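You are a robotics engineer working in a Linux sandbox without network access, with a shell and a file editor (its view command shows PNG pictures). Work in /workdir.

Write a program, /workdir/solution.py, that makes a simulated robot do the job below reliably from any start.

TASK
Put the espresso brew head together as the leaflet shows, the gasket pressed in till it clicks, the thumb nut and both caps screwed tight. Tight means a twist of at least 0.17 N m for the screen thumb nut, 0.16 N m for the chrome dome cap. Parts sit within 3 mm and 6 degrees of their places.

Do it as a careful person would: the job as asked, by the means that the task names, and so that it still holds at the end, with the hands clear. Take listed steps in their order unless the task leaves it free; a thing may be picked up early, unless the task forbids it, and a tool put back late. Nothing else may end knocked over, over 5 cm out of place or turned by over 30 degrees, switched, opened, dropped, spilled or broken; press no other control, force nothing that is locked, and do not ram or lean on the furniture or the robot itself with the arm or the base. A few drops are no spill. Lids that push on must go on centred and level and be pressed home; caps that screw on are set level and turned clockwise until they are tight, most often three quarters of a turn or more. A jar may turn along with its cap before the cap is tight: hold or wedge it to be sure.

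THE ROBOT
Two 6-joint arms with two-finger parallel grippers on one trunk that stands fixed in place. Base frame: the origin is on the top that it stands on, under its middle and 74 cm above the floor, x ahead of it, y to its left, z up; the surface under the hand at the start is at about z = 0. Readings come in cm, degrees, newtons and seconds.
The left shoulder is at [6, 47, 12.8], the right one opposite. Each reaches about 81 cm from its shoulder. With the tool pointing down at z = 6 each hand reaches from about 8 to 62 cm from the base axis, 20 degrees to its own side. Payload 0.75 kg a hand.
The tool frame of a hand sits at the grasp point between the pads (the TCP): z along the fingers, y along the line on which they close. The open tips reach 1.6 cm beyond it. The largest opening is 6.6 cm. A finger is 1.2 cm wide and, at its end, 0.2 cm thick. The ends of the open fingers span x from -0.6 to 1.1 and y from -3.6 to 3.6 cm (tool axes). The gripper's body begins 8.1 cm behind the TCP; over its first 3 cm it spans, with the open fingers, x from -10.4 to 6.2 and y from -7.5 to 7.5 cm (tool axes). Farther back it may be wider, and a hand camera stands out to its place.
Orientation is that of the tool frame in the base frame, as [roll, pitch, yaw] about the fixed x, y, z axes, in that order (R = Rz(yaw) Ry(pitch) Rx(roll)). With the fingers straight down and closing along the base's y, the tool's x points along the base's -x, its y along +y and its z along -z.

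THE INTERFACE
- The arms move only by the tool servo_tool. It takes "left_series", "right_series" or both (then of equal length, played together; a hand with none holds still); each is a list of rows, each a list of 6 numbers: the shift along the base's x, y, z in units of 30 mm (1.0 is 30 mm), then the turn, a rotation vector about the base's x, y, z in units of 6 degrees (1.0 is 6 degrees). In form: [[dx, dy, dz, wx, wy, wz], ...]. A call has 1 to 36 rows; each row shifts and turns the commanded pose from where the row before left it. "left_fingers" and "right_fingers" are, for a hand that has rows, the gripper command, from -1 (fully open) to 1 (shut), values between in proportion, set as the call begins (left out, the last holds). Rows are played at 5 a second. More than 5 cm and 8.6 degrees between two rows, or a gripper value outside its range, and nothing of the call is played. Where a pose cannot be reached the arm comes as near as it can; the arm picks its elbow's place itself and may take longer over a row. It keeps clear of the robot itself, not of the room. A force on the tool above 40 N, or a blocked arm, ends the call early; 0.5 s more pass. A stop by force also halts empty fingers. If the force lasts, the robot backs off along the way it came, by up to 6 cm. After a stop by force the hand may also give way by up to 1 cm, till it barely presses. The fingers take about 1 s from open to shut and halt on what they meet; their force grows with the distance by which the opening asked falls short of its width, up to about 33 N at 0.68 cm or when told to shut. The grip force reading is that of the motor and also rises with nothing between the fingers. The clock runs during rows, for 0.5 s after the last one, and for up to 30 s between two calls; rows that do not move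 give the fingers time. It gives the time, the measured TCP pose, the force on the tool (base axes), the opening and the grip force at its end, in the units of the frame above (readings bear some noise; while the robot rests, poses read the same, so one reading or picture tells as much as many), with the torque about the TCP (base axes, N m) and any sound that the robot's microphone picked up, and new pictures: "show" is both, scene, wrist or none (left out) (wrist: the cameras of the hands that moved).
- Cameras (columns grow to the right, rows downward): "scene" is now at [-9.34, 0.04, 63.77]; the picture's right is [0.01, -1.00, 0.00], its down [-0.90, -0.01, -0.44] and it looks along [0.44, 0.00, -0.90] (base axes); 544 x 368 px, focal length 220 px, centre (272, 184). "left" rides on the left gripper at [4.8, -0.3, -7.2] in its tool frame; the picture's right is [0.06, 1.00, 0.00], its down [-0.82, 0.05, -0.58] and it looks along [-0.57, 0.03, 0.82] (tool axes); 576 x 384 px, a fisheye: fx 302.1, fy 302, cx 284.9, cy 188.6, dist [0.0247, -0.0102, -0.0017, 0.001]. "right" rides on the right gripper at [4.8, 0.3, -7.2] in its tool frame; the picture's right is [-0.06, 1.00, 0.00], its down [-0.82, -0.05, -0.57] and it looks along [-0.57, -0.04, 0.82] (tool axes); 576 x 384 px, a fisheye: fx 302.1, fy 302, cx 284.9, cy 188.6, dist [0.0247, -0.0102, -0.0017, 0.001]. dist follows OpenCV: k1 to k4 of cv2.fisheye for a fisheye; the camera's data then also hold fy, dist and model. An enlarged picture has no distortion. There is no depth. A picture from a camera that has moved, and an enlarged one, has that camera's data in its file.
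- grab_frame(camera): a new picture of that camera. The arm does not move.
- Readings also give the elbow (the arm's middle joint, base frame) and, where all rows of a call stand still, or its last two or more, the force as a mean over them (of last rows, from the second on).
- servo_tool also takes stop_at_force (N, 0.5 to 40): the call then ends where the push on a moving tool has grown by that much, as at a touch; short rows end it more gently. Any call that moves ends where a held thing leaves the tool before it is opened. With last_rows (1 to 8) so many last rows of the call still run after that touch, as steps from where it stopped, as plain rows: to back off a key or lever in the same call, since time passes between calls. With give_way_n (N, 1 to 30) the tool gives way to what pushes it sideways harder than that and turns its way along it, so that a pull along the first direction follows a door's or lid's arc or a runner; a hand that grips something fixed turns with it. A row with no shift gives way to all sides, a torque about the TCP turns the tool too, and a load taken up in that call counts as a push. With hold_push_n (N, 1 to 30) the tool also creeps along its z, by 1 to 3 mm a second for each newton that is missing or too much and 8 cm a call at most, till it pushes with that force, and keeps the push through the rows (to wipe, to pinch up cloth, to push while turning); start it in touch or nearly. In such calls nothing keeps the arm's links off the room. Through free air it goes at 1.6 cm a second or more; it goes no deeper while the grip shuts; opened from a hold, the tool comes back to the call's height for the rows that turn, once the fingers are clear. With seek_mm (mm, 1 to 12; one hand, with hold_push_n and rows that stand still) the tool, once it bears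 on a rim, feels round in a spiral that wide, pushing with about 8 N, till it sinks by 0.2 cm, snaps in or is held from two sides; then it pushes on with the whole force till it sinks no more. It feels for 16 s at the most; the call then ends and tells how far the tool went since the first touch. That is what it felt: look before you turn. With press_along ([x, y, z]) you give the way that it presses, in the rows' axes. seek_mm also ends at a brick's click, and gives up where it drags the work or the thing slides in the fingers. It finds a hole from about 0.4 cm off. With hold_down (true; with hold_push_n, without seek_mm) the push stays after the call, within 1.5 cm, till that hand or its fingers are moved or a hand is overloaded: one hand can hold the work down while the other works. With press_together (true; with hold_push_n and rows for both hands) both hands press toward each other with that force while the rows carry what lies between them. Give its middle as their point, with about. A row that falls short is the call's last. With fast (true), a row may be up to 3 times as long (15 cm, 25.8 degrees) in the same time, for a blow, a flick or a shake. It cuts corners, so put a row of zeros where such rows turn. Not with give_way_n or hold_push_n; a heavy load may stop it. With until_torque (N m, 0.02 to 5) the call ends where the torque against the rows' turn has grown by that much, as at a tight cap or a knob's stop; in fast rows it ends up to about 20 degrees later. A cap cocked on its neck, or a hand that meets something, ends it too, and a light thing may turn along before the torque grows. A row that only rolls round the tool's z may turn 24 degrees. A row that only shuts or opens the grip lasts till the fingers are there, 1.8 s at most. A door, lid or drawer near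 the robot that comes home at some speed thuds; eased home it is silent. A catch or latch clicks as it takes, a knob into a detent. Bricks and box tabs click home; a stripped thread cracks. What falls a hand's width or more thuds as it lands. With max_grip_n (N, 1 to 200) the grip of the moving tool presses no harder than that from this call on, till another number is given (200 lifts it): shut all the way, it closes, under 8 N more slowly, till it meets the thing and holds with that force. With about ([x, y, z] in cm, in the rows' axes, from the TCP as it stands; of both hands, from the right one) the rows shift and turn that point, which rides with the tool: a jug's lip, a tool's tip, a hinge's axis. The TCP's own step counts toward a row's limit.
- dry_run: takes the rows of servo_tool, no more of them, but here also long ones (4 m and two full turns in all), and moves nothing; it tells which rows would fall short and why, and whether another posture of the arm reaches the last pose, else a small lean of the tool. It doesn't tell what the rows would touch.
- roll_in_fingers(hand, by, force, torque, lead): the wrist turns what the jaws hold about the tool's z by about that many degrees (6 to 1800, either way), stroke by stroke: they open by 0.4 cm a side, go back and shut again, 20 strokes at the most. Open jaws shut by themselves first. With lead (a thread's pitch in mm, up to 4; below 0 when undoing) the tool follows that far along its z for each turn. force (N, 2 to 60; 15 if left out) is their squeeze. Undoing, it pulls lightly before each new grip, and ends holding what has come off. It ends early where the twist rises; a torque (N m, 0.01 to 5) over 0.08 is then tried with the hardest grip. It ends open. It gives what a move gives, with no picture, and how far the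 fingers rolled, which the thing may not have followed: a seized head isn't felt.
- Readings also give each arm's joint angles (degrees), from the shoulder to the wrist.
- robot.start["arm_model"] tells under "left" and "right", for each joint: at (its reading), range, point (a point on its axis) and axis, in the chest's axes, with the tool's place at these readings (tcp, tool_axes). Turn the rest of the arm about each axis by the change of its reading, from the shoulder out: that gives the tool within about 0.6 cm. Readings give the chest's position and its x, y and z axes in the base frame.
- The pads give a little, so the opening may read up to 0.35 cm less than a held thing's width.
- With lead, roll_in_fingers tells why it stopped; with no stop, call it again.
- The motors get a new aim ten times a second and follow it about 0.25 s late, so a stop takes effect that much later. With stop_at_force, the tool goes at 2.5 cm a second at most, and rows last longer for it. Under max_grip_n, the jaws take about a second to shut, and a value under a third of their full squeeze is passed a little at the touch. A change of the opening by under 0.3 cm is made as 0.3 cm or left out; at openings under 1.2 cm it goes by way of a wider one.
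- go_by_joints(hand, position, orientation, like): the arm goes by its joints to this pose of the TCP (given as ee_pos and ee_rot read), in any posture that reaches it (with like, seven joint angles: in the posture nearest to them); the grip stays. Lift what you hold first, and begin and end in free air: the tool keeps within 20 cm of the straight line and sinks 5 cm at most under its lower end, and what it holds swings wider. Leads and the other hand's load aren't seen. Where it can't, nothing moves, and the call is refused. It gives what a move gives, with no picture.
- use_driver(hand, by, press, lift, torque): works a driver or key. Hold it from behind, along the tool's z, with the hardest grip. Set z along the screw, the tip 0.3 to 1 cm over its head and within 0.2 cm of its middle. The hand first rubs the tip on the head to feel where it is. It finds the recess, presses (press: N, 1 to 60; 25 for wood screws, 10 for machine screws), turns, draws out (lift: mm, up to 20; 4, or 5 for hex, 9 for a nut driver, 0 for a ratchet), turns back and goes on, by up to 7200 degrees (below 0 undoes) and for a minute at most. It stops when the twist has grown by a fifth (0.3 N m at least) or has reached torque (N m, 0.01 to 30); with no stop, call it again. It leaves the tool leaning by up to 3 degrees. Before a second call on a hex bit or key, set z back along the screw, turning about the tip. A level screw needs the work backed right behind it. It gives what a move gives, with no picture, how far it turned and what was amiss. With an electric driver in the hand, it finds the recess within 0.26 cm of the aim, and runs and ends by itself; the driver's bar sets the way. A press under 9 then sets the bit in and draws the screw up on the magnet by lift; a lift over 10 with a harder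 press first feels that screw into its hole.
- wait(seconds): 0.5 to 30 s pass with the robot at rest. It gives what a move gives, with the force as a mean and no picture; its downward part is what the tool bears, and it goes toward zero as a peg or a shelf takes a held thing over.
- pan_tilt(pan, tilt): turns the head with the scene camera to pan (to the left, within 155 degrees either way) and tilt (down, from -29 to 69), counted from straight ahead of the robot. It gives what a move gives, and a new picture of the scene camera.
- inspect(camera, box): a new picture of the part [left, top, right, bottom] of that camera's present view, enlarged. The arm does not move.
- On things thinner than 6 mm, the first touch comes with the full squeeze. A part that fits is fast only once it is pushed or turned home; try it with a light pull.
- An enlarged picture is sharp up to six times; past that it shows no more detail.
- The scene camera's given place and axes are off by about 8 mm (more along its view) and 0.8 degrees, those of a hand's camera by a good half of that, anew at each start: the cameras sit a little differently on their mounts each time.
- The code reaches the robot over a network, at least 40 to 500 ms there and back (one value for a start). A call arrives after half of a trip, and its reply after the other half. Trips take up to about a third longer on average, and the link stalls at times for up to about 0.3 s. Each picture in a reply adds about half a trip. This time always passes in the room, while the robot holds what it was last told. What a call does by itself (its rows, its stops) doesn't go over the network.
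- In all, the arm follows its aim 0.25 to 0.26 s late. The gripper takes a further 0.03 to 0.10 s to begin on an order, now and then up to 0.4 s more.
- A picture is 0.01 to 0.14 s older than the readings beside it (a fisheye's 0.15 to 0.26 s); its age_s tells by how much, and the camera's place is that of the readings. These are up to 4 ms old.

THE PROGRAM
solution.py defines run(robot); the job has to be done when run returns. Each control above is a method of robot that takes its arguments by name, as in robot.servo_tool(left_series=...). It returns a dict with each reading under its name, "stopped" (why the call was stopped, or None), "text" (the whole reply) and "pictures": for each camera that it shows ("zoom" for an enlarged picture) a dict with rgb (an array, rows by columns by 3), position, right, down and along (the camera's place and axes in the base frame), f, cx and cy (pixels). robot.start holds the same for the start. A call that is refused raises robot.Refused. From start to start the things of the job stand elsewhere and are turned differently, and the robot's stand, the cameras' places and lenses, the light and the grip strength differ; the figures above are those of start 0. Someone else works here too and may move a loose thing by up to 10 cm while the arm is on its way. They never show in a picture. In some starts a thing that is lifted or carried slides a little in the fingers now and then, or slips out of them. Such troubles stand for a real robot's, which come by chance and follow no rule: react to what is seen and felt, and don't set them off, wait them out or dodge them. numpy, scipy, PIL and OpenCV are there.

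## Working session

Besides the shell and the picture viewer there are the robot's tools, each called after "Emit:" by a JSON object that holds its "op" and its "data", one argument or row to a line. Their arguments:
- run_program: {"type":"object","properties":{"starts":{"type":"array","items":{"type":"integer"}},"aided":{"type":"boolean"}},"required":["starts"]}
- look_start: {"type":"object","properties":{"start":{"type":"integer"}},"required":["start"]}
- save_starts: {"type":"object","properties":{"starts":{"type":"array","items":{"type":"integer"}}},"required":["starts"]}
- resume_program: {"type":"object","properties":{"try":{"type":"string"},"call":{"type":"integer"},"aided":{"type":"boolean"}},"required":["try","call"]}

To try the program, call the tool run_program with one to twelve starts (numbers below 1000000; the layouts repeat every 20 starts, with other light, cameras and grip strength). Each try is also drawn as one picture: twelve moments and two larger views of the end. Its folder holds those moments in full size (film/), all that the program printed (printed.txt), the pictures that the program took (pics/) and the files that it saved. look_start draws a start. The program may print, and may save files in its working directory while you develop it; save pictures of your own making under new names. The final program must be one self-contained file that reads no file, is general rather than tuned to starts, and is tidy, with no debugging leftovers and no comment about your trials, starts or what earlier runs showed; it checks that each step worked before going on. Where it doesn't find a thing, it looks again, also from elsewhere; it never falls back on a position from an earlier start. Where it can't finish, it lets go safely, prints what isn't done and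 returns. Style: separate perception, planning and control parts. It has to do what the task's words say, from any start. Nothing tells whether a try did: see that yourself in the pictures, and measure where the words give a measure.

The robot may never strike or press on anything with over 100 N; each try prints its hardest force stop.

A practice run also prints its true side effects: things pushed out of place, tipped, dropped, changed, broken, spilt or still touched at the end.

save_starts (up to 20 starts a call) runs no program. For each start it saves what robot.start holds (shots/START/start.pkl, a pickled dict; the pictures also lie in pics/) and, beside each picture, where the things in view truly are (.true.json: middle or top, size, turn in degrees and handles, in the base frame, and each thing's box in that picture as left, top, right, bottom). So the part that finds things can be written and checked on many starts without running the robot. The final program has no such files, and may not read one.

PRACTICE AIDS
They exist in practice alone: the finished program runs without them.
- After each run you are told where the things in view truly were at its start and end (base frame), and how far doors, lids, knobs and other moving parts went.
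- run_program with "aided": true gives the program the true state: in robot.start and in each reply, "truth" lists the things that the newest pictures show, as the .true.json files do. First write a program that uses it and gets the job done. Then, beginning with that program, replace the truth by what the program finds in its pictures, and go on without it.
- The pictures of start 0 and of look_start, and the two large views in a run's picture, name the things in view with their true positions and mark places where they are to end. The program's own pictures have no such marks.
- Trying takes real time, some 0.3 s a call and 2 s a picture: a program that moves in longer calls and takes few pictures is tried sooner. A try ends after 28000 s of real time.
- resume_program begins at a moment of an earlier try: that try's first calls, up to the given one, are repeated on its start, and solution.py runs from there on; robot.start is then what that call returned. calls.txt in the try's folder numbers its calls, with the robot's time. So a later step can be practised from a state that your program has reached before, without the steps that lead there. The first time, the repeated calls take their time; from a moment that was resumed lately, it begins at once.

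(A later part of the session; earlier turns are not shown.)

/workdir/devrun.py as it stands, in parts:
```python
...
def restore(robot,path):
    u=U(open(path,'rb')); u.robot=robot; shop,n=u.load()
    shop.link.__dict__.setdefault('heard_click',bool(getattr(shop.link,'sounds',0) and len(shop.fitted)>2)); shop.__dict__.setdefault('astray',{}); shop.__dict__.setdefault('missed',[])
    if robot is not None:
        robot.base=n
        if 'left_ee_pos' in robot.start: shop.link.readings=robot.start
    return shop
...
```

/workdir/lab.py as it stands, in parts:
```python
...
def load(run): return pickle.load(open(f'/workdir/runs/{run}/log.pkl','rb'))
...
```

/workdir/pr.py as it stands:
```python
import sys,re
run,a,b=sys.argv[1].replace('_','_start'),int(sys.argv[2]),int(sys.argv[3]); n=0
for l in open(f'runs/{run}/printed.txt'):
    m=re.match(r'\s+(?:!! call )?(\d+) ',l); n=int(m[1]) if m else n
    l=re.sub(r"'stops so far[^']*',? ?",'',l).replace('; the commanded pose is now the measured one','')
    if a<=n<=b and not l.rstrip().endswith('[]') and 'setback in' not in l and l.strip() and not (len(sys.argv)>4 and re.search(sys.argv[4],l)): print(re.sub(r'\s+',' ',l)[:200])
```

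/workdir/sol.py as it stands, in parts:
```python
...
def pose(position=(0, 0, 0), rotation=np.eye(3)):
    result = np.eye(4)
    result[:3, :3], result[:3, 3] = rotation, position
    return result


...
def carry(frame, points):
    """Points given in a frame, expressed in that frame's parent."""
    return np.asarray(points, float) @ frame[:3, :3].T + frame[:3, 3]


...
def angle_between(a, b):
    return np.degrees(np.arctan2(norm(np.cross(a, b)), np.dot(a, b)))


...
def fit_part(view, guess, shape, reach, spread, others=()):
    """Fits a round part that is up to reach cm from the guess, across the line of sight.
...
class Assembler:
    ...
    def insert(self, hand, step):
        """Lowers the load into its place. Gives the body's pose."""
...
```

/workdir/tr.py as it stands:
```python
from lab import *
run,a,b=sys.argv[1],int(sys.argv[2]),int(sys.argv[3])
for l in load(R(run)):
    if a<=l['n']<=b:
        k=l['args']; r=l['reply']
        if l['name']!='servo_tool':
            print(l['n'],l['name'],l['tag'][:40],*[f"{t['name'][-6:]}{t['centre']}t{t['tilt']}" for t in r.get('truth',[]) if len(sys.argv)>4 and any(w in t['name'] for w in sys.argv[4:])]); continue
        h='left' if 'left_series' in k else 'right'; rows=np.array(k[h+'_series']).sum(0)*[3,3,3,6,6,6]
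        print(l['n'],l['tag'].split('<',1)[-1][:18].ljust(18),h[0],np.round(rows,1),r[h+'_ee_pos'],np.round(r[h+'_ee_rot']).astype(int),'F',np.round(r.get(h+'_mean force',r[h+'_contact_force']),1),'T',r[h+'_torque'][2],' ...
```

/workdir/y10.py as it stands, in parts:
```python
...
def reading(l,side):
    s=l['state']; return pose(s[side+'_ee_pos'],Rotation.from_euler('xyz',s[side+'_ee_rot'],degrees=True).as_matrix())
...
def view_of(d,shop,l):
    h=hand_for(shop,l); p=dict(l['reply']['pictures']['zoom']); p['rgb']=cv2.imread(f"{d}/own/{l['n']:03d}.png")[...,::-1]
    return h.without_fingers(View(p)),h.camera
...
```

```bash
cd /workdir && python3 - <<'E'
import cv2,numpy as np
ims=[cv2.resize(cv2.imread(f'runs/045_start86/own/{n}.png'),(500,500)) for n in (245,246,249)]
cv2.imwrite('tmp/a.png',np.hstack(ims))
E
python3 pr.py 045_89 352 400 | cut -c1-150;  python3 pr.py 045_90 104 162 | cut -c1-150; python3 pr.py 045_90 340 480 'load' | cut -c1-150 | grep -v stroke
```

```text
 359 load 0.85 gap 1.09 top [ 0.05 -0. 0.46] axis [-9. 0.8] foot [28.49 -9.96 -0.06] T[28.6, -9.5] z[0.0, 4.0] tilt1 
 362 load 0.92 gap 1.09 top [ 0.05 -0. 0.45] axis [-8.9 0.6] foot [34.93 1.89 9.93] T[34.9, 2.1] z[10.0, 14.0] tilt1 
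 363 body [0.66 0.77] [106, 1217] [32.98 2.33 -0.01] yaw -1.8 tilt 0.1 T[32.9, 2.5] z[0.0, 8.1] tilt0 yaw-2.0 
 372 lowered left 1.77 miss [-0. 0.] push 0.4 
 375 load 0.90 gap 1.09 top [ 0.06 -0.01 0.45] axis [-7.9 0.3] foot [34.94 2.19 9.47] T[34.9, 2.3] z[9.6, 13.6] tilt1 
 376 body [0.56 0.78] [80, 1223] [33.03 2.33 -0.01] yaw -1.9 tilt 0.3 T[32.9, 2.5] z[0.0, 8.1] tilt0 yaw-2.0 
Setback: the arm does not get there. 
 388 load 0.86 gap 1.09 top [ 0.05 -0.01 0.46] axis [-7.9 0.1] foot [ 33.09 -13.11 3.32] T[33.3, -12.7] z[3.4, 7.4] tilt1 
 394 lowered left 0.56 miss [ 0.01 -0. ] push 3.3 
 397 PUT DOWN right [ 32.67 -13.25 8.53] 
 398 take right valve pin [ 32.97 -12.97 -0. ] twist 0 lean 9 cost 4.1 
 105 load 0.78 gap 4.32 top [0.21 0. 0.83] axis [-0.2 -0.1] foot [15.21 24.65 -0.01] T[15.1, 24.4] z[0.0, 1.2] tilt0 
 108 load 0.90 gap 4.32 top [0.27 0. 1.15] axis [5. 0.8] foot [23.92 8.44 10.75] T[23.7, 8.2] z[10.5, 12.3] tilt6 yaw-120.0 
 109 body [0.98 0.84] [104, 318] [22.84 3.06 0.03] yaw -103.2 tilt 0.2 T[22.6, 2.8] z[0.0, 8.1] tilt0 yaw-103.0 
 117 lowered left 1.00 miss [-0.08 0.24] push 7.9 
 !! call 118 play<seek<insert<do ['the left tool went since the first touch: [0.07, -0.49, -0.46]'] 
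 118 SEEK [24.28 7.65 6.46] 
Setback: it would not go in. 
 124 load 0.31 gap 4.32 top [ 0.41 -0.01 1.52] axis [ 9.8 -0.3] foot [ 8.69 15.39 2.79] T[8.5, 15.2] z[2.5, 5.4] tilt16 yaw-126.0 
 131 lowered left 0.60 miss [-0.01 0.18] push 2.2 
 134 PUT DOWN left [ 9.2 14.69 6.78] 
 135 take left shower screen [ 9. 14.83 0. ] twist 15 lean 0 cost 0.2 
 139 part 0.82 [ 9.12 14.6 0. ] T[8.9, 14.4] z[0.0, 1.2] tilt0 
 142 part 0.79 [ 9.1 14.6 0.02] T[8.9, 14.4] z[0.0, 1.2] tilt0 
 149 load 0.82 gap 4.32 top [0.22 0. 0.85] axis [-0. 0.4] foot [ 9.28 14.62 0.06] T[9.1, 14.4] z[0.0, 1.2] tilt0 
 152 load 0.80 gap 4.32 top [0.22 0. 0.86] axis [-0. 0.3] foot [23.67 8.76 10.65] T[23.5, 8.5] z[10.7, 11.9] tilt0 
 153 body [0.97 0.85] [102, 296] [22.84 3.07 0.02] yaw -103.1 tilt 0.2 T[22.6, 2.8] z[0.0, 8.1] tilt0 yaw-103.0 
 160 lowered left 0.93 miss [-0. 0.03] push 6.9 
 !! call 161 play<seek<insert<do ['the left tool went since the first touch: [-0.02, 0.05, -1.15]', 'stopped in row 2 (left hand): it sank and bears a
 161 SEEK [24.06 8.45 5.7 ] 
 346 tighten 0.34 target 0.28 [0.16, 0.24, 0.23, 0.29, 0.23, 0.24, 0.19, 0.14, 0.01, 0.13, 0.24, 0.34, 0.34] gap 2.2 
 350 body [0.92 0.82] [104, 738] [22.75 3.12 -0.01] yaw -102.8 tilt 0.4 T[22.6, 2.9] z[0.0, 8.1] tilt0 yaw-103.0 
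 351 onbody 0.88 [-0.04 0.02 -0.1 ] at 7.00 tilt 0.3 T[23.8, 8.3] z[7.0, 8.4] tilt0 
== CK 4 call 351 t 688.0 cpu 58 
STEP 4 pin into the middle port 
 355 take right valve pin [ 29.24 -34.1 0. ] twist 0 lean 0 cost 0.0 
 360 part 0.89 [ 29.09 -34.15 -0.06] T[28.7, -34.2] z[0.0, 4.0] tilt0 
 363 part 0.92 [ 29.06 -34.15 -0.05] T[28.7, -34.2] z[0.0, 4.0] tilt0 
 370 body [0.94 0.8 ] [112, 698] [22.94 3.15 -0.14] yaw -102.7 tilt 0.1 T[22.6, 2.9] z[0.0, 8.1] tilt0 yaw-103.0 
 384 lowered left -0.19 miss [ 0.06 -0.02] push 5.1 
 388 body [0.9 0.83] [124, 1240] [22.92 3.14 -0.15] yaw -102.7 tilt 0.1 T[22.6, 2.9] z[0.0, 8.1] tilt0 yaw-103.0 
 389 onbody 0.88 [ 0.01 -0.02 -0.07] at 5.00 tilt 0.4 T[22.1, 0.8] z[5.0, 9.0] tilt0 
== CK 5 call 389 t 751.6 cpu 64 
STEP 5 spring over the pin 
 390 take right valve spring [ 27.98 -24.78 0. ] twist -45 lean 0 cost 0.5 
 395 part 0.67 [ 28.03 -24.76 -0. ] T[27.6, -24.9] z[0.0, 2.4] tilt0 
 398 part 0.65 [ 28. -24.75 -0. ] T[27.6, -24.9] z[0.0, 2.4] tilt0 
 406 body [0.92 0.85] [116, 858] [22.95 3.14 -0.12] yaw -102.7 tilt 0.1 T[22.6, 2.9] z[0.0, 8.1] tilt0 yaw-103.0 
 417 lowered left -0.17 miss [ 0.04 -0.02] push 1.5 
 421 body [0.89 0.84] [130, 1356] [22.94 3.14 -0.13] yaw -102.7 tilt 0.1 T[22.6, 2.9] z[0.0, 8.1] tilt0 yaw-103.0 
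 422 onbody 0.66 [ 0.2 -0.02 0.14] at 6.60 tilt 1.0 T[22.1, 0.8] z[6.6, 9.0] tilt0 
== CK 6 call 422 t 804.5 cpu 71 
STEP 6 filter into the end port 
 423 take right jet filter [ 32.97 -15.07 0. ] twist 0 lean 0 cost 0.0 
 428 part 0.77 [ 33.19 -14.99 -0.14] T[32.8, -15.2] z[0.0, 4.0] tilt0 
 430 part 0.83 [ 33.17 -14.99 -0.15] T[32.8, -15.2] z[0.0, 4.0] tilt0 
 438 body [0.85 0.81] [99, 727] [22.94 3.18 -0.05] yaw -102.7 tilt 0.1 T[22.6, 2.9] z[0.0, 8.1] tilt0 yaw-103.0 
 446 lowered left 1.76 miss [ 0.01 -0.03] push 4.9 
 451 body [0.85 0.77] [96, 733] [22.93 3.16 -0.07] yaw -102.7 tilt 0.1 T[22.6, 2.9] z[0.0, 8.1] tilt0 yaw-103.0 
 461 lowered left 1.68 miss [ 0.08 -0.02] push 3.2 
 466 body [0.91 0.76] [97, 775] [22.93 3.17 -0.11] yaw -102.7 tilt 0.1 T[22.6, 2.9] z[0.0, 8.1] tilt0 yaw-103.0 
 471 lowered left 2.77 miss [-0.04 -0.11] push 3.2 
 476 body [0.91 0.78] [95, 797] [22.93 3.19 -0.12] yaw -102.7 tilt 0.1 T[22.6, 2.9] z[0.0, 8.1] tilt0 yaw-103.0 
```

View /workdir/tmp/a.png

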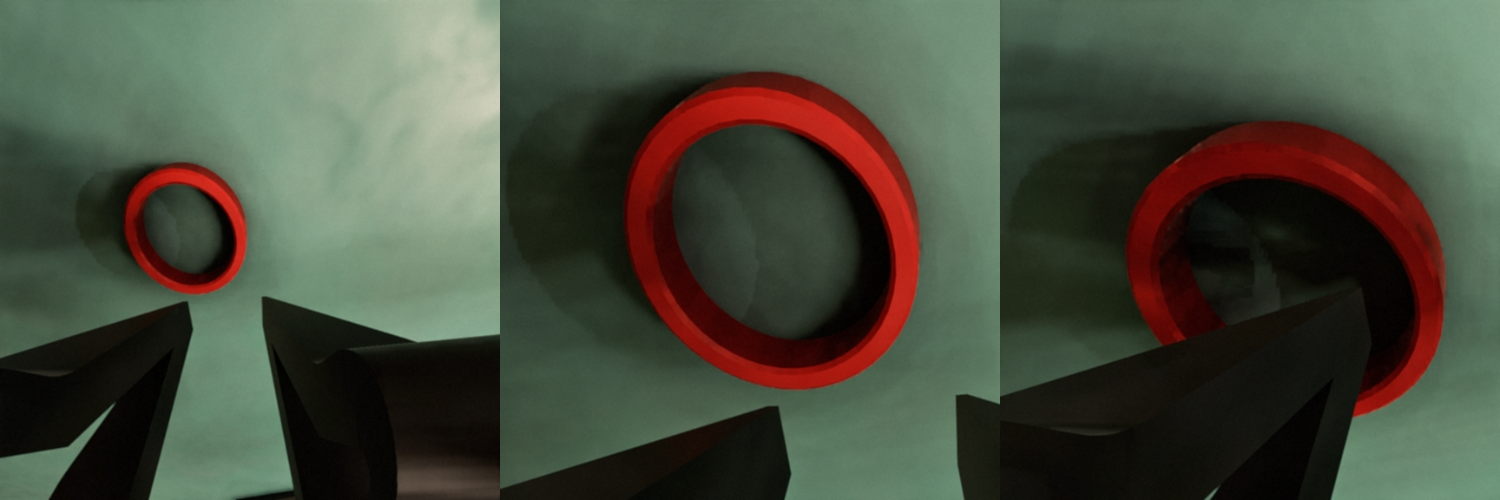

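```bash
cd /workdir && python3 tr.py 045_90 438 490 | cut -c1-160 | grep -v "inspect\|dry_run"; python3 tr.py 045_89 363 384 | cut -c1-160| grep -v "inspect\|dry_run"
```

```text
439 nudge<approach<ins r [ 0.1  0.4 -2.6 -3.5  1.6  0.6] [21.31, -4.56, 12.6] [-179   -7 -108] F [-1. -5. -1.] T 0.0 g 1.3 12.8  
440 nudge<settle<appro r [ 0.   0.2 -0.1  0.1  0.   0.1] [21.39, -4.38, 12.44] [-179   -7 -108] F [-2.2 -4.7 -0.5] T -0.01 g 1.3 13.6  
441 nudge<step_down<lo r [-0.   0.  -0.1  0.   0.   0. ] [21.38, -4.34, 12.37] [-179   -7 -108] F [-1.6 -4.3 -0.7] T 0.0 g 1.3 13.5  
442 nudge<step_down<lo r [-0.  -0.  -0.3  0.   0.   0. ] [21.41, -4.24, 12.37] [-179   -6 -108] F [-0.3 -0.6  2.8] T -0.03 g 1.3 13.4  
443 nudge<step_down<lo r [-0.  -0.1 -0.3  0.   0.   0. ] [21.37, -4.25, 12.0] [-179   -6 -108] F [0.2 0.5 1.2] T -0.01 g 1.3 13.2  
444 nudge<step_down<lo r [-0.  -0.1 -0.3  0.   0.   0. ] [21.38, -4.29, 11.64] [-179   -6 -108] F [0.2 0.4 1.5] T -0.01 g 1.3 13.1  
445 nudge<step_down<lo r [-0.  -0.  -0.3  0.   0.   0. ] [21.35, -4.31, 11.48] [-179   -6 -108] F [0.6 0.7 5.8] T 0.02 g 1.3 13.0  
446 nudge<lower<insert r [0.  0.  0.2 0.  0.  0. ] [21.34, -4.31, 11.47] [-179   -6 -108] F [0.7 0.4 4.9] T 0.01 g 1.3 12.9  
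447 follow<rise<insert r [-0.  -0.   2.1 -0.  -0.  -0. ] [21.27, -4.51, 12.61] [-180   -8 -108] F [-0.3 -1.8 -1.3] T 0.0 g 1.3 12.6  
448 follow<rise<insert r [-0. -0.  1. -0. -0. -0.] [21.31, -4.47, 13.41] [-180   -8 -108] F [-0.2 -0.8 -2.1] T -0.03 g 1.3 13.4  
449 follow<travel<hove r [ 0.1 -0.   0.9 -0.   0.6 -0.7] [21.28, -4.42, 14.25] [ 180   -8 -108] F [ 0.1 -0.4 -1.8] T -0.01 g 1.3 12.7  
452 nudge<approach<ins r [ 0.1  0.1 -1.5  0.6 -0.7  0.6] [21.39, -4.27, 13.07] [ 180   -7 -108] F [2.2 5.3 1.4] T -0.01 g 1.3 13.4  
453 nudge<settle<appro r [-0.  -0.1 -0.6 -0.2 -0.1  0.1] [21.4, -4.37, 12.63] [-180   -7 -108] F [0.7 4.  0.3] T -0.02 g 1.3 13.3  
454 nudge<step_down<lo r [-0.   0.  -0.1  0.   0.   0. ] [21.47, -4.4, 12.58] [-180   -7 -108] F [1.  3.3 0.7] T 0.0 g 1.3 13.0  
455 nudge<step_down<lo r [-0.1  0.  -0.3  0.   0.   0. ] [21.5, -4.34, 12.42] [-180   -6 -108] F [1.4 2.7 0.7] T -0.01 g 1.3 13.5  
456 nudge<step_down<lo r [-0.1  0.  -0.3  0.   0.   0. ] [21.42, -4.35, 12.12] [-180   -6 -108] F [0.6 1.8 1.1] T 0.0 g 1.3 13.4  
457 nudge<step_down<lo r [-0.   0.  -0.3  0.   0.   0. ] [21.37, -4.31, 11.95] [-180   -6 -108] F [0.8 1.3 1. ] T 0.0 g 1.3 13.8  
458 nudge<step_down<lo r [-0.  -0.  -0.3  0.   0.   0. ] [21.38, -4.4, 11.59] [-180   -6 -108] F [0.7 2.1 1. ] T 0.01 g 1.3 13.1  
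459 nudge<step_down<lo r [-0.   0.  -0.3  0.   0.   0. ] [21.34, -4.34, 11.41] [-180   -6 -108] F [0.3 0.8 3.8] T 0.02 g 1.3 13.3  
460 nudge<step_down<lo r [ 0.   0.  -0.3  0.   0.   0. ] [21.28, -4.3, 11.34] [-180   -6 -108] F [-0.1 -0.4  9.4] T 0.0 g 1.3 12.9  
461 nudge<lower<insert r [0.  0.  0.2 0.  0.  0. ] [21.27, -4.31, 11.32] [-180   -6 -108] F [ 0.  -1.7  3.2] T 0.01 g 1.3 13.7  
462 follow<rise<insert r [-0.  -0.   2.1 -0.  -0.  -0. ] [21.23, -4.41, 12.51] [-180   -7 -108] F [-0.3 -1.6 -1.8] T -0.01 g 1.3 13.1  
463 follow<rise<insert r [-0.  -0.   0.9 -0.  -0.  -0. ] [21.24, -4.42, 13.18] [-180   -7 -108] F [-0.1 -0.8 -1.5] T -0.01 g 1.3 14.0  
464 follow<travel<hove r [ 0.2 -0.1  1.  -1.1  1.1 -0.6] [21.32, -4.44, 14.74] [ 180   -8 -108] F [-0.9 -2.4 -1.5] T 0.0 g 1.3 13.8  
467 nudge<approach<ins r [ 0.1  0.2 -2.   1.2 -0.3  0.6] [21.4, -4.1, 13.31] [ 180   -6 -108] F [0.3 1.1 1.7] T 0.01 g 1.3 13.3  
468 nudge<settle<appro r [-0.  -0.1 -0.8 -0.1  0.   0.1] [21.37, -4.24, 12.53] [ 180   -6 -108] F [-0.2  1.3  1.2] T -0.02 g 1.3 13.3  
469 nudge<step_down<lo r [ 0.   0.  -0.1  0.   0.   0. ] [21.39, -4.25, 12.5] [ 180   -6 -107] F [-0.4 -0.3  0.6] T 0.0 g 1.3 13.0  
470 nudge<step_down<lo r [-0.   0.  -0.3  0.   0.   0. ] [21.41, -4.11, 12.39] [ 180   -6 -107] F [0.2 0.7 7.8] T 0.03 g 1.3 13.8  
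471 nudge<lower<insert r [0.  0.  0.2 0.  0.  0. ] [21.42, -4.1, 12.39] [ 180   -6 -107] F [ 0.4 -0.8  3.2] T -0.01 g 1.3 13.2  
472 follow<rise<insert r [-0.  -0.   2.1 -0.  -0.  -0. ] [21.36, -4.34, 13.57] [ 180   -7 -107] F [-0.5 -1.6 -1.6] T 0.03 g 1.3 13.4  
473 follow<rise<insert r [-0.  -0.   0.9 -0.  -0.  -0. ] [21.34, -4.36, 14.26] [ 180   -7 -107] F [-0.5 -0.5 -1.9] T 0.0 g 1.3 12.8  
474 follow<travel<hove r [-0.  -0.1 -0.  -0.3  0.8 -0.5] [21.23, -4.42, 14.61] [ 179   -8 -108] F [-0.8 -1.4 -1.5] T 0.0 g 1.3 12.6  
477 nudge<approach<ins r [ 0.1 -0.  -1.9  1.3 -0.9  0.2] [21.35, -4.36, 12.45] [ 179   -7 -108] F [ 1.9  5.4 -0.4] T -0.06 g 1.3 13.2  
478 nudge<settle<appro r [-0.1 -0.1 -0.1  0.1 -0.2  0.2] [21.38, -4.39, 12.38] [ 179   -7 -108] F [2.3 6.4 0.1] T -0.02 g 1.3 13.2  
479 nudge<settle<appro r [-0.1 -0.   0.   0.1 -0.2  0.2] [21.43, -4.42, 12.39] [ 180   -7 -108] F [2.1 4.3 0.2] T -0.02 g 1.3 13.8  
480 nudge<settle<appro r [-0.1 -0.   0.   0.1 -0.1  0.1] [21.35, -4.58, 12.43] [ 180   -6 -108] F [1.8 5.  1.2] T -0.01 g 1.3 13.4  
481 nudge<settle<appro r [-0.1  0.1 -0.  -0.1 -0.1  0.1] [21.34, -4.56, 12.45] [ 180   -6 -108] F [ 1.1  1.4 -0.8] T -0.01 g 1.3 13.0  
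482 nudge<settle<appro r [-0.   0.1 -0.1 -0.1 -0.1  0.1] [21.23, -4.48, 12.64] [ 180   -6 -107] F [-0.5 -1.5 -0.5] T 0.01 g 1.3 13.0  
483 nudge<settle<appro r [ 0.1  0.  -0.2 -0.1  0.1 -0.1] [21.23, -4.46, 12.65] [ 180   -6 -107] F [ 0.5  0.1 -0.3] T -0.02 g 1.3 13.5  
484 nudge<settle<appro r [ 0.1  0.  -0.2 -0.1  0.1 -0.1] [21.25, -4.39, 12.64] [ 180   -6 -107] F [ 0.6 -1.1  0.2] T 0.03 g 1.3 13.7  
485 nudge<step_down<lo r [ 0.  -0.  -0.1  0.   0.   0. ] [21.28, -4.3, 12.65] [ 180   -6 -107] F [0.4 0.7 0.6] T 0.03 g 1.3 13.4  
486 nudge<step_down<lo r [ 0.  -0.1 -0.3  0.   0.   0. ] [21.28, -4.35, 12.29] [ 180   -6 -107] F [0.6 1.6 0.9] T -0.01 g 1.3 12.9  
487 nudge<step_down<lo r [ 0.  -0.1 -0.3  0.   0.   0. ] [21.29, -4.37, 12.03] [-180   -5 -107] F [0.3 1.  1.4] T 0.01 g 1.3 13.6  
488 nudge<step_down<lo r [ 0.  -0.  -0.3  0.   0.   0. ] [21.27, -4.42, 11.72] [ 180   -5 -107] F [0.2 0.9 1.5] T 0.0 g 1.3 13.1  
489 nudge<step_down<lo r [ 0.  -0.  -0.3  0.   0.   0. ] [21.27, -4.45, 11.38] [ 180   -5 -107] F [0.4 1.3 1.4] T -0.01 g 1.3 13.2  
490 nudge<step_down<lo r [ 0.   0.  -0.3  0.   0.   0. ] [21.25, -4.45, 11.11] [ 180   -5 -107] F [0.3 0.6 1.2] T 0.0 g 1.3 13.2  
364 nudge<approach<ins r [ 0.2  0.4 -1.7  0.1 -0.9  0.1] [35.44, 2.81, 13.11] [-179    9 -119] F [-0.4  0.3  1.5] T -0.02 g 1.09 20.7  
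365 nudge<settle<appro r [-0.3 -0.2 -0.8 -0.2 -0.1  0.1] [35.14, 2.59, 11.14] [-178    8 -119] F [4.5 6.8 0.2] T -0.03 g 1.09 21.8  
366 nudge<settle<appro r [ 0.   0.1  1.   0.2 -0.1  0.1] [35.06, 2.57, 11.93] [-178    8 -119] F [-1.4 -3.2 -2.2] T -0.04 g 1.09 21.9  
367 nudge<settle<appro r [ 0.1  0.1  0.3  0.3 -0.2  0. ] [35.09, 2.65, 12.15] [-178    8 -119] F [-0.3 -0.2 -2.2] T 0.01 g 1.09 21.1  
368 nudge<step_down<lo r [ 0.  -0.  -0.1  0.   0.   0. ] [35.1, 2.67, 12.2] [-178    8 -119] F [-1.8 -3.  -2.1] T -0.01 g 1.09 22.0  
369 nudge<step_down<lo r [ 0.  -0.  -0.3  0.   0.   0. ] [35.2, 2.8, 12.25] [-178    9 -119] F [ 0.8  1.2 -0.2] T 0.0 g 1.09 21.7  
370 nudge<step_down<lo r [-0.  -0.1 -0.3  0.   0.   0. ] [35.23, 2.88, 11.94] [-178    9 -119] F [1.6 3.1 0.3] T -0.02 g 1.09 20.8  
371 nudge<step_down<lo r [-0.  -0.1 -0.3  0.   0.   0. ] [35.18, 2.7, 11.28] [-178    9 -119] F [3.4 5.7 3.4] T 0.0 g 1.09 21.7  
372 nudge<lower<insert r [0.  0.  0.2 0.  0.  0. ] [35.16, 2.66, 11.2] [-178    9 -119] F [3.6 6.6 0.4] T 0.03 g 1.09 21.3  
373 follow<rise<insert r [-0.  -0.   2.1  0.   0.  -0.2] [35.05, 2.49, 12.92] [-178    8 -119] F [-1.2 -1.5 -2.5] T -0.05 g 1.09 21.2  
374 follow<travel<hove r [ 0.1 -0.1  0.1 -0.5  1.1 -0.3] [34.95, 2.52, 13.8] [-179    8 -119] F [-2.8 -4.9 -2.9] T -0.05 g 1.09 21.9  
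377 nudge<approach<ins r [ 0.2  0.1 -1.3 -0.8 -0.8 -0.1] [35.32, 2.6, 13.54] [-178    9 -119] F [-0.3  1.   0.6] T -0.01 g 1.09 21.5  
378 nudge<settle<appro r [-0.2  0.1 -1.2 -0.4 -0.   0. ] [35.4, 2.58, 12.38] [-178    8 -119] F [1.2 1.  1.9] T -0.01 g 1.09 21.2  
379 nudge<settle<appro r [-0.2  0.1 -0.1 -0.1  0.   0.1] [35.07, 2.67, 12.02] [-178    8 -119] F [0.3 1.4 0.8] T -0.02 g 1.09 21.2  
380 nudge<settle<appro r [ 0.1  0.   0.2 -0.  -0.   0. ] [35.04, 2.64, 11.91] [-178    8 -119] F [-2.7 -6.6 -2.7] T 0.03 g 1.09 22.2  
381 nudge<settle<appro r [ 0.1  0.   0.3  0.1 -0.1  0. ] [35.07, 2.68, 12.18] [-178    8 -119] F [-4.2 -7.1 -2.1] T 0.02 g 1.09 21.4  
382 nudge<settle<appro r [ 0.1 -0.   0.1  0.1 -0.1  0.1] [35.15, 2.8, 12.21] [-178    8 -119] F [-2.9 -6.  -2. ] T -0.03 g 1.09 21.4  
383 nudge<settle<appro r [-0.  -0.1  0.   0.1 -0.1  0.1] [35.24, 2.79, 11.79] [-178    8 -119] F [2.5 5.  1.3] T 0.03 g 1.09 21.5  
384 nudge<settle<appro r [-0.1 -0.1  0.4  0.2 -0.   0. ] [35.14, 2.67, 11.38] [-178    7 -119] F [4.1 8.3 0.9] T 0.02 g 1.09 21.7  
```

```bash
cd /workdir && cat > /tmp/q.py <<'E'
import sys; sys.path.insert(0,'/workdir')
from y10 import *
d='runs/045_start86'; L={l['n']:l for l in pickle.load(open(d+'/log.pkl','rb'))}; shop=devrun.restore(None,d+'/ck_2.pkl')
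for n,reach in((246,1.0),(249,.4),(264,1.)):
    view,cam=view_of(d,shop,L[n])
    for sp in([1,1,.1,.4,.4,.01],[1,1,.3,2,2,.01]):
        f=fit_part(view,inv(cam)@pose((28.8,9.7,0)),GASKET.shape,reach,sp); w=cam@f.frame
        print(n,sp,'%.2f'%f.matches[0],w[:3,3],'tilt %.1f'%angle_between(w[:3,2],UP))
import collections
S=collections.defaultdict(list)
for d in sorted(glob.glob('runs/03[3-9]*')+glob.glob('runs/04[05]*')):
    try: L=pickle.load(open(d+'/log.pkl','rb'))
    except Exception: continue
    N={l['n']:l for l in L}
    for line in open(d+'/printed.txt'):
        if line.startswith('STEP'): step=STEPS[int(line.split()[1])]
        m=re.match(r'\s+(\d+) lowered left (\S+)',line)
        if m and 'lower<insert' in N[int(m[1])]['tag']:
            l=N[int(m[1])]; side='left' if 'left_series' in l['args'] else 'right'; r=reading(l,side)
            span=norm(carry(r,-HAND*UP)-SHOULDERS[side])
            deep = step.let_go + 0.25 if step.pitch else max(step.let_go + 0.25, step.entry - 0.8); end = step.let_go - 0.4 if step.pitch else step.let_go
            S[step.kind.name,int(np.digitize(span,[50,54,56,57.5]))].append(end+float(m[2])<deep)
for k in KINDS: print(k.name.ljust(15),['%d/%d'%(sum(S[k.name,b]),len(S[k.name,b])) for b in range(5)])
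E
python3 /tmp/q.py
```

```text
246 [1, 1, 0.1, 0.4, 0.4, 0.01] 0.83 [28.97  9.7  -0.25] tilt 0.5
246 [1, 1, 0.3, 2, 2, 0.01] 0.83 [28.97  9.7  -0.25] tilt 0.6
249 [1, 1, 0.1, 0.4, 0.4, 0.01] 0.77 [29.    9.69 -0.26] tilt 0.4
249 [1, 1, 0.3, 2, 2, 0.01] 0.78 [29.    9.69 -0.27] tilt 0.6
264 [1, 1, 0.1, 0.4, 0.4, 0.01] 0.84 [28.97  9.69 -0.26] tilt 0.5
264 [1, 1, 0.3, 2, 2, 0.01] 0.84 [28.97  9.68 -0.26] tilt 0.6
brass diffuser  ['18/18', '11/13', '6/6', '6/6', '2/2']
shower screen   ['6/26', '5/15', '0/8', '5/13', '4/10']
group gasket    ['14/14', '11/11', '5/6', '11/11', '3/3']
thumb nut       ['13/17', '13/22', '5/5', '6/6', '5/5']
valve pin       ['8/10', '13/14', '8/9', '8/10', '2/2']
valve spring    ['12/12', '6/6', '10/11', '6/6', '1/1']
jet filter      ['13/13', '4/7', '3/3', '7/8', '10/10']
dome cap        ['25/25', '12/12', '12/12', '8/8', '10/16']
```

```bash
cd /workdir && cat src/c_edges.py
```

```text
# ======================================================================================
# Perception: laying models over pictures
# ======================================================================================


class View:
    """An enlarged, undistorted picture. Its methods take points in the camera's own axes."""

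    def __init__(self, picture):
        self.image = cv2.GaussianBlur(picture["rgb"].astype(np.float32), (0, 0), 0.7)
        self.focal = picture["f"]
        self.centre = np.array([picture["cx"], picture["cy"]]) - 0.5
        self.free = np.ones(self.image.shape[:2], np.uint8)     # 0 where the hand is in the way
        self.free[[0, -1]] = self.free[:, [0, -1]] = 0

    def pixels(self, points):
        return points[..., :2] / np.maximum(points[..., 2:], 0.05) * self.focal + self.centre

    def rays(self, pixels):
        slopes = (np.asarray(pixels, float) - self.centre) / self.focal
        return np.concatenate([slopes, np.ones_like(slopes[..., :1])], axis=-1)

    def sample(self, pixels, layer=None):
        layer = self.image if layer is None else layer
        grid = pixels.astype(np.float32).reshape(len(pixels), -1, 2)
        values = cv2.remap(layer, grid, None, cv2.INTER_LINEAR, borderMode=cv2.BORDER_REPLICATE)
        return values.reshape(pixels.shape[:-1] + layer.shape[2:])

    def shows(self, pixels):
        return self.sample(pixels, self.free) > 0

    def cover(self, corners, margin=0.0):
        """Marks the picture as blocked behind a convex solid, grown by a margin."""
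        corners = (corners[:, None] + box_corners(*[(-margin, margin)] * 3)).reshape(-1, 3)
        hull = cv2.convexHull(np.clip(self.pixels(corners), -3e4, 3e4).astype(np.int32))
        cv2.fillConvexPoly(self.free, hull, 0)


# An outline is an N x 3 x 3 array: for each sample its point, the edge's direction there and
# the direction out of the material.

def straight_edge(start, end, outward, count):
    points = np.linspace(start, end, count)
    directions = unit(np.subtract(end, start)), np.asarray(outward, float)
    return np.stack([points, *(np.broadcast_to(d, points.shape) for d in directions)], axis=1)


def round_edge(radius, height):
    angles = np.linspace(0, 2 * np.pi, int(24 + 20 * radius), endpoint=False)
    outward = np.c_[np.cos(angles), np.sin(angles), 0 * angles]
    return np.stack([radius * outward + UP * height, np.cross(UP, outward), outward], axis=1)


def shifted(outline, shift):
    return outline + np.outer([1, 0, 0], shift)


def behind_drums(points, eye, drums, margin=-0.03):
    """Which points an eye cannot see for the upright cylinders of a shape."""
    hidden = np.zeros(len(points), bool)
    ray = eye - points
    climb = np.where(np.abs(ray[:, 2]) < 1e-6, 1e-6, ray[:, 2])
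    nearest = -(points[:, :2] * ray[:, :2]).sum(1) / np.maximum((ray[:, :2] ** 2).sum(1), 1e-9)
    for radius, bottom, top in drums:
        ends = (np.array([[bottom - margin], [top + margin]]) - points[:, 2]) / climb
        along = np.clip(nearest, *np.maximum(np.sort(ends, axis=0), 0))
        passes = norm(points[:, :2] + along[:, None] * ray[:, :2], axis=1) < radius + margin
        hidden |= passes & (ends.max(0) > 0)
    return hidden


def coil_outline(shape, eye):
    """A coil's silhouette, inside and out; the edges between its turns are too alike to be used."""
    radius, bottom, top = shape.drums[0]
    rings = np.concatenate([round_edge(radius - shape.wire, z)
                            for z in np.linspace(bottom + shape.wire, top - shape.wire, 9)])
    core, along = rings[:, 0], rings[:, 1]
    across = unit(np.cross(along, eye - core))
    outline = np.concatenate([np.stack([core + shape.wire * side, along, side], axis=1)
                              for side in (across, -across)])
    beside = outline[:, 0] + 0.04 * outline[:, 2]
    passes = norm(np.cross(core - beside[:, None], unit(beside - eye)[:, None]), axis=-1).min(1)
    return outline[passes > shape.wire + 0.02]


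def round_outline(shape, eye):
    """The rims and flanks of a round thing that an eye sees."""
    if shape.wire:
        return coil_outline(shape, eye)
    edges = [round_edge(*rim) for rim in shape.rims + shape.foot]
    for radius, bottom, top in shape.drums:
        if norm(eye[:2]) > 1.3 * radius:
            spread = np.degrees(np.arccos(radius / norm(eye[:2])))
            count = 2 + int(8 * (top - bottom) * norm(unit(eye)[:2]))
            for side in (towards(heading(eye) - spread), towards(heading(eye) + spread)):
                edges.append(straight_edge(radius * side + UP * (bottom + 0.1),
                                           radius * side + UP * (top - 0.1), side, count))
    outline = np.concatenate(edges) if edges else np.zeros((0, 3, 3))
    return outline[~behind_drums(outline[:, 0], eye, shape.drums)]


def board_outline(eye):
    """The board's silhouette against the table."""
    edges = []
    for axis, sign in ((0, -1), (0, 1), (1, -1), (1, 1)):
        outward, along = np.eye(3)[axis] * sign, np.eye(3)[1 - axis] * (BOARD[1 - axis] - 0.5)
        middle = outward * BOARD[axis] + UP * (0.08 if eye @ outward > BOARD[axis] else BOARD[2])
        edges.append(straight_edge(middle - along, middle + along, outward, 40))
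    return np.concatenate(edges)


def unhidden(outline, eye, things):
    """What an eye sees of an outline past round things, given as (place, shape)."""
    for place, shape in things:
        outline = outline[~behind_drums(outline[:, 0] - place, eye - place, shape.drums)]
    return outline


def body_outline(eye, fitted=()):
    """The edges of the bowl, the ports and the parts fitted to them, given as (place, shape)."""
    things = [*BODY, *fitted]
    edges = [shifted(round_outline(replace(shape, foot=()), eye - place), place)
             for place, shape in things if not shape.wire]
    return unhidden(np.concatenate(edges), eye, things)


# A finger tapers toward its tip. Each of its faces: place at the tip, slope per cm back.
OPEN, TIP_Z = 6.6, 1.6
FINGER_FAR, FINGER_NEAR = (-0.21, -0.342), (0.78, 0.209)
FINGER_INNER, FINGER_OUTER = (0.0, 0.091), (0.197, 0.415)


def finger_point(x_face, y_face, back, half_gap):
    y = abs(half_gap) + y_face[0] + y_face[1] * back
    return np.array([x_face[0] + x_face[1] * back, np.copysign(y, half_gap), TIP_Z - back])


def finger_corners(half_gap, length=5.5):
    return np.array([finger_point(x_face, y_face, back, half_gap) for back in (0, length)
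                     for x_face in (FINGER_FAR, FINGER_NEAR)
                     for y_face in (FINGER_INNER, FINGER_OUTER)])


def finger_outline(gap):
    """The silhouette of the open fingers' ends in their hand's camera, in tool axes."""
    edges = []
    for half in (-gap / 2, gap / 2):
        for faces, outward in (((FINGER_FAR, FINGER_INNER), (-1, -half / gap, 0)),
                               ((FINGER_NEAR, FINGER_OUTER), (1, half / gap, 0))):
            edges.append(straight_edge(finger_point(*faces, 0.2, half),
                                       finger_point(*faces, 2.2, half), outward, 20))
        ends = [finger_point(face, FINGER_INNER, 0, half) for face in (FINGER_FAR, FINGER_NEAR)]
        edges.append(straight_edge(*np.linspace(*ends, 11)[[1, -2]], UP, 12))
    return np.concatenate(edges)


def woodiness(rgb):
    return np.clip((rgb[..., 0] - rgb[..., 1]) / (rgb[..., 0] + rgb[..., 1] + 20), -0.08, 0.1) * 300


def blackness(rgb):
    return -np.clip(rgb[..., 1], 25, 70)


def project(view, frame, outline):
    """The pixels of an outline's points and its outward normals in the picture."""
    pixels = view.pixels(carry(frame, outline[:, 0]))
    along, outward = (view.pixels(carry(frame, outline[:, 0] + 0.01 * outline[:, k])) - pixels
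                      for k in (1, 2))
    normals = unit(np.c_[along[:, 1], -along[:, 0]])
    return pixels, normals * np.where((normals * outward).sum(1) < 0, -1, 1)[:, None]


def find_edges(view, pixels, normals, reach, trait=None):
    """How far along each normal the picture has an edge, and where one was found at all.

    With a trait, only a step from much of it to little of it counts; else any change of colour.
    """
    pitch = max(0.5, reach / 25)
    steps = np.arange(-np.ceil(reach / pitch) - 3, np.ceil(reach / pitch) + 4) * pitch
    line = pixels[:, None] + steps[:, None] * normals[:, None]
    colours = view.sample(line)
    if trait is None:
        strength = norm(colours[:, 4:] - colours[:, :-4], axis=-1)
    else:
        strength = trait(colours[:, :-4]) - trait(colours[:, 4:])
    free = view.shows(line)
    strength *= free[:, 4:] & free[:, :-4]
    steps = steps[2:-2]
    weighted = strength * np.exp(-0.5 * (steps / reach) ** 2)
    summits = (strength[:, 1:-1] >= strength[:, 2:]) & (strength[:, 1:-1] >= strength[:, :-2])
    best = (weighted[:, 1:-1] * summits).argmax(1) + 1
    before, peak, after = (strength[np.arange(len(best)), best + k] for k in (-1, 0, 1))
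    found = (peak > 12) & (peak >= before) & (peak >= after) & (before > 0) & (after > 0)
    nudge = 0.5 * (before - after) / np.minimum(before - 2 * peak + after, -1e-6)
    return steps[best] + pitch * np.clip(nudge, -0.5, 0.5), found


@dataclass
class Fit:
    frame: np.ndarray           # the model's pose in the camera's axes
    information: np.ndarray     # of a step (shift, turn) of the model in its own axes
    matches: list               # per outline: the share of its visible points that met an edge
    counts: list                # per outline: how many of its points are in view


def fit_outlines(view, guess, outlines, reaches, spread, start=None):
    """Moves a model till its outlines lie on the picture's edges.

    outlines(eye, reach) lists (outline, trait); spread says how far the guess may be off in
    each of the model's six directions; reaches are the widths of the search, in pixels.
    """
    frame = guess if start is None else start
    prior = np.diag(1.0 / np.square(spread))
    for reach in reaches:
        points, normals, targets, sights = [], [], [], []
        for outline, trait in outlines(inv(frame)[:3, 3], reach):
            outline = outline[carry(frame, outline[:, 0])[:, 2] > 2.0]
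            if len(outline) == 0:
                sights.append((0, 0))
                continue
            pixels, normal = project(view, frame, outline)
            offsets, found = find_edges(view, pixels, normal, reach, trait)
            found &= view.shows(pixels) | (reach > 10)
            sights.append((found.sum(), view.shows(pixels).sum()))
            points.append(outline[found, 0])
            normals.append(normal[found])
            targets.append((pixels + offsets[:, None] * normal)[found])
        points, normals, targets = (np.concatenate(a + [np.zeros((0, n))])
                                    for a, n in ((points, 3), (normals, 2), (targets, 2)))
        noise = max(reach / 4, 0.6)
        for _ in range(4):
            seen = carry(frame, points)
            misses = ((view.pixels(seen) - targets) * normals).sum(1)
            slope = np.c_[normals, -(normals * seen[:, :2]).sum(1) / seen[:, 2]]
            slope = (slope * view.focal / seen[:, 2:]) @ frame[:3, :3]
            jacobian = np.c_[slope, np.radians(np.cross(points, slope))]
            weights = 0.2 / (noise ** 2 + misses ** 2)      # neighbours' errors go together
            information = (jacobian.T * weights) @ jacobian
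            off = step_between(np.eye(4), inv(guess) @ frame)
            step = -np.linalg.solve(information + prior, jacobian.T @ (weights * misses) + prior @ off)
            frame = frame @ stepped(np.eye(4), step)
    close = np.split(np.abs(misses) < max(1.2, reach / 2), np.cumsum([n for n, _ in sights])[:-1])
    return Fit(frame, information, [c.sum() / max(n, 1) for c, (_, n) in zip(close, sights)],
               [n for _, n in sights])


class Grain:
    """The way that the edges run in a window of a picture, and how marked they are."""

    def __init__(self, view, low, high, blur, striped=False):
        self.view, self.corner = view, np.floor(low - 4 * blur)
        extent = np.minimum(high - low + 8 * blur, 1200).astype(int)
        window = self.corner + np.stack(np.meshgrid(*map(np.arange, extent)), -1)
        smooth = cv2.GaussianBlur(view.sample(window), (0, 0), blur)
        across, down = (cv2.Sobel(smooth, cv2.CV_32F, 1 - k, k) * blur / 8 for k in (0, 1))
        self.layer = np.dstack([(across ** 2 - down ** 2).sum(-1), 2 * (across * down).sum(-1)])
        if striped:
            self.layer = cv2.GaussianBlur(self.layer, (0, 0), 3 * blur)
        self.layer *= (view.shows(window) / (norm(self.layer, axis=-1) + 25))[..., None]

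    def along(self, frame, outline, shifts):
        """For each shift in the picture, how well its edges run along an outline (-1 to 1)."""
        pixels, normals = project(self.view, frame, outline)
        doubled = np.c_[normals[:, 0] ** 2 - normals[:, 1] ** 2, 2 * normals[:, 0] * normals[:, 1]]
        found = self.view.sample(np.float32(pixels - self.corner) + np.float32(shifts[:, None]), self.layer)
        return found.reshape(len(shifts), -1) @ np.float32(doubled.ravel()) / len(pixels)


def square_grid(steps):
    return np.stack(np.meshgrid(steps, steps), -1).reshape(-1, 2)


def slide_into_place(view, frame, outline, reach):
    """Slides a model across the line of sight, by up to reach cm, to where edges run along it.

    Gives its new pose and the mean strength of the edges there (0 to 1).
    """
    size = view.focal / frame[2, 3]
    blur, reach = max(1.0, 0.03 * size), reach * size
    pixels = view.pixels(carry(frame, outline[:, 0]))
    shifts = square_grid(np.arange(-reach, reach, max(blur, reach / 30)))
    scores = Grain(view, pixels.min(0) - reach, pixels.max(0) + reach, blur).along(frame, outline, shifts)
    return pose((*shifts[scores.argmax()] / size, 0)) @ frame, scores.max()


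def silhouette(view, frame, drums):
    """The convex outline in the picture of a round thing's cylinders."""
    points = np.concatenate([round_edge(radius, z)[::3, 0] for radius, *ends in drums for z in ends])
    return cv2.convexHull(view.pixels(carry(frame, points)).astype(np.float32))
```

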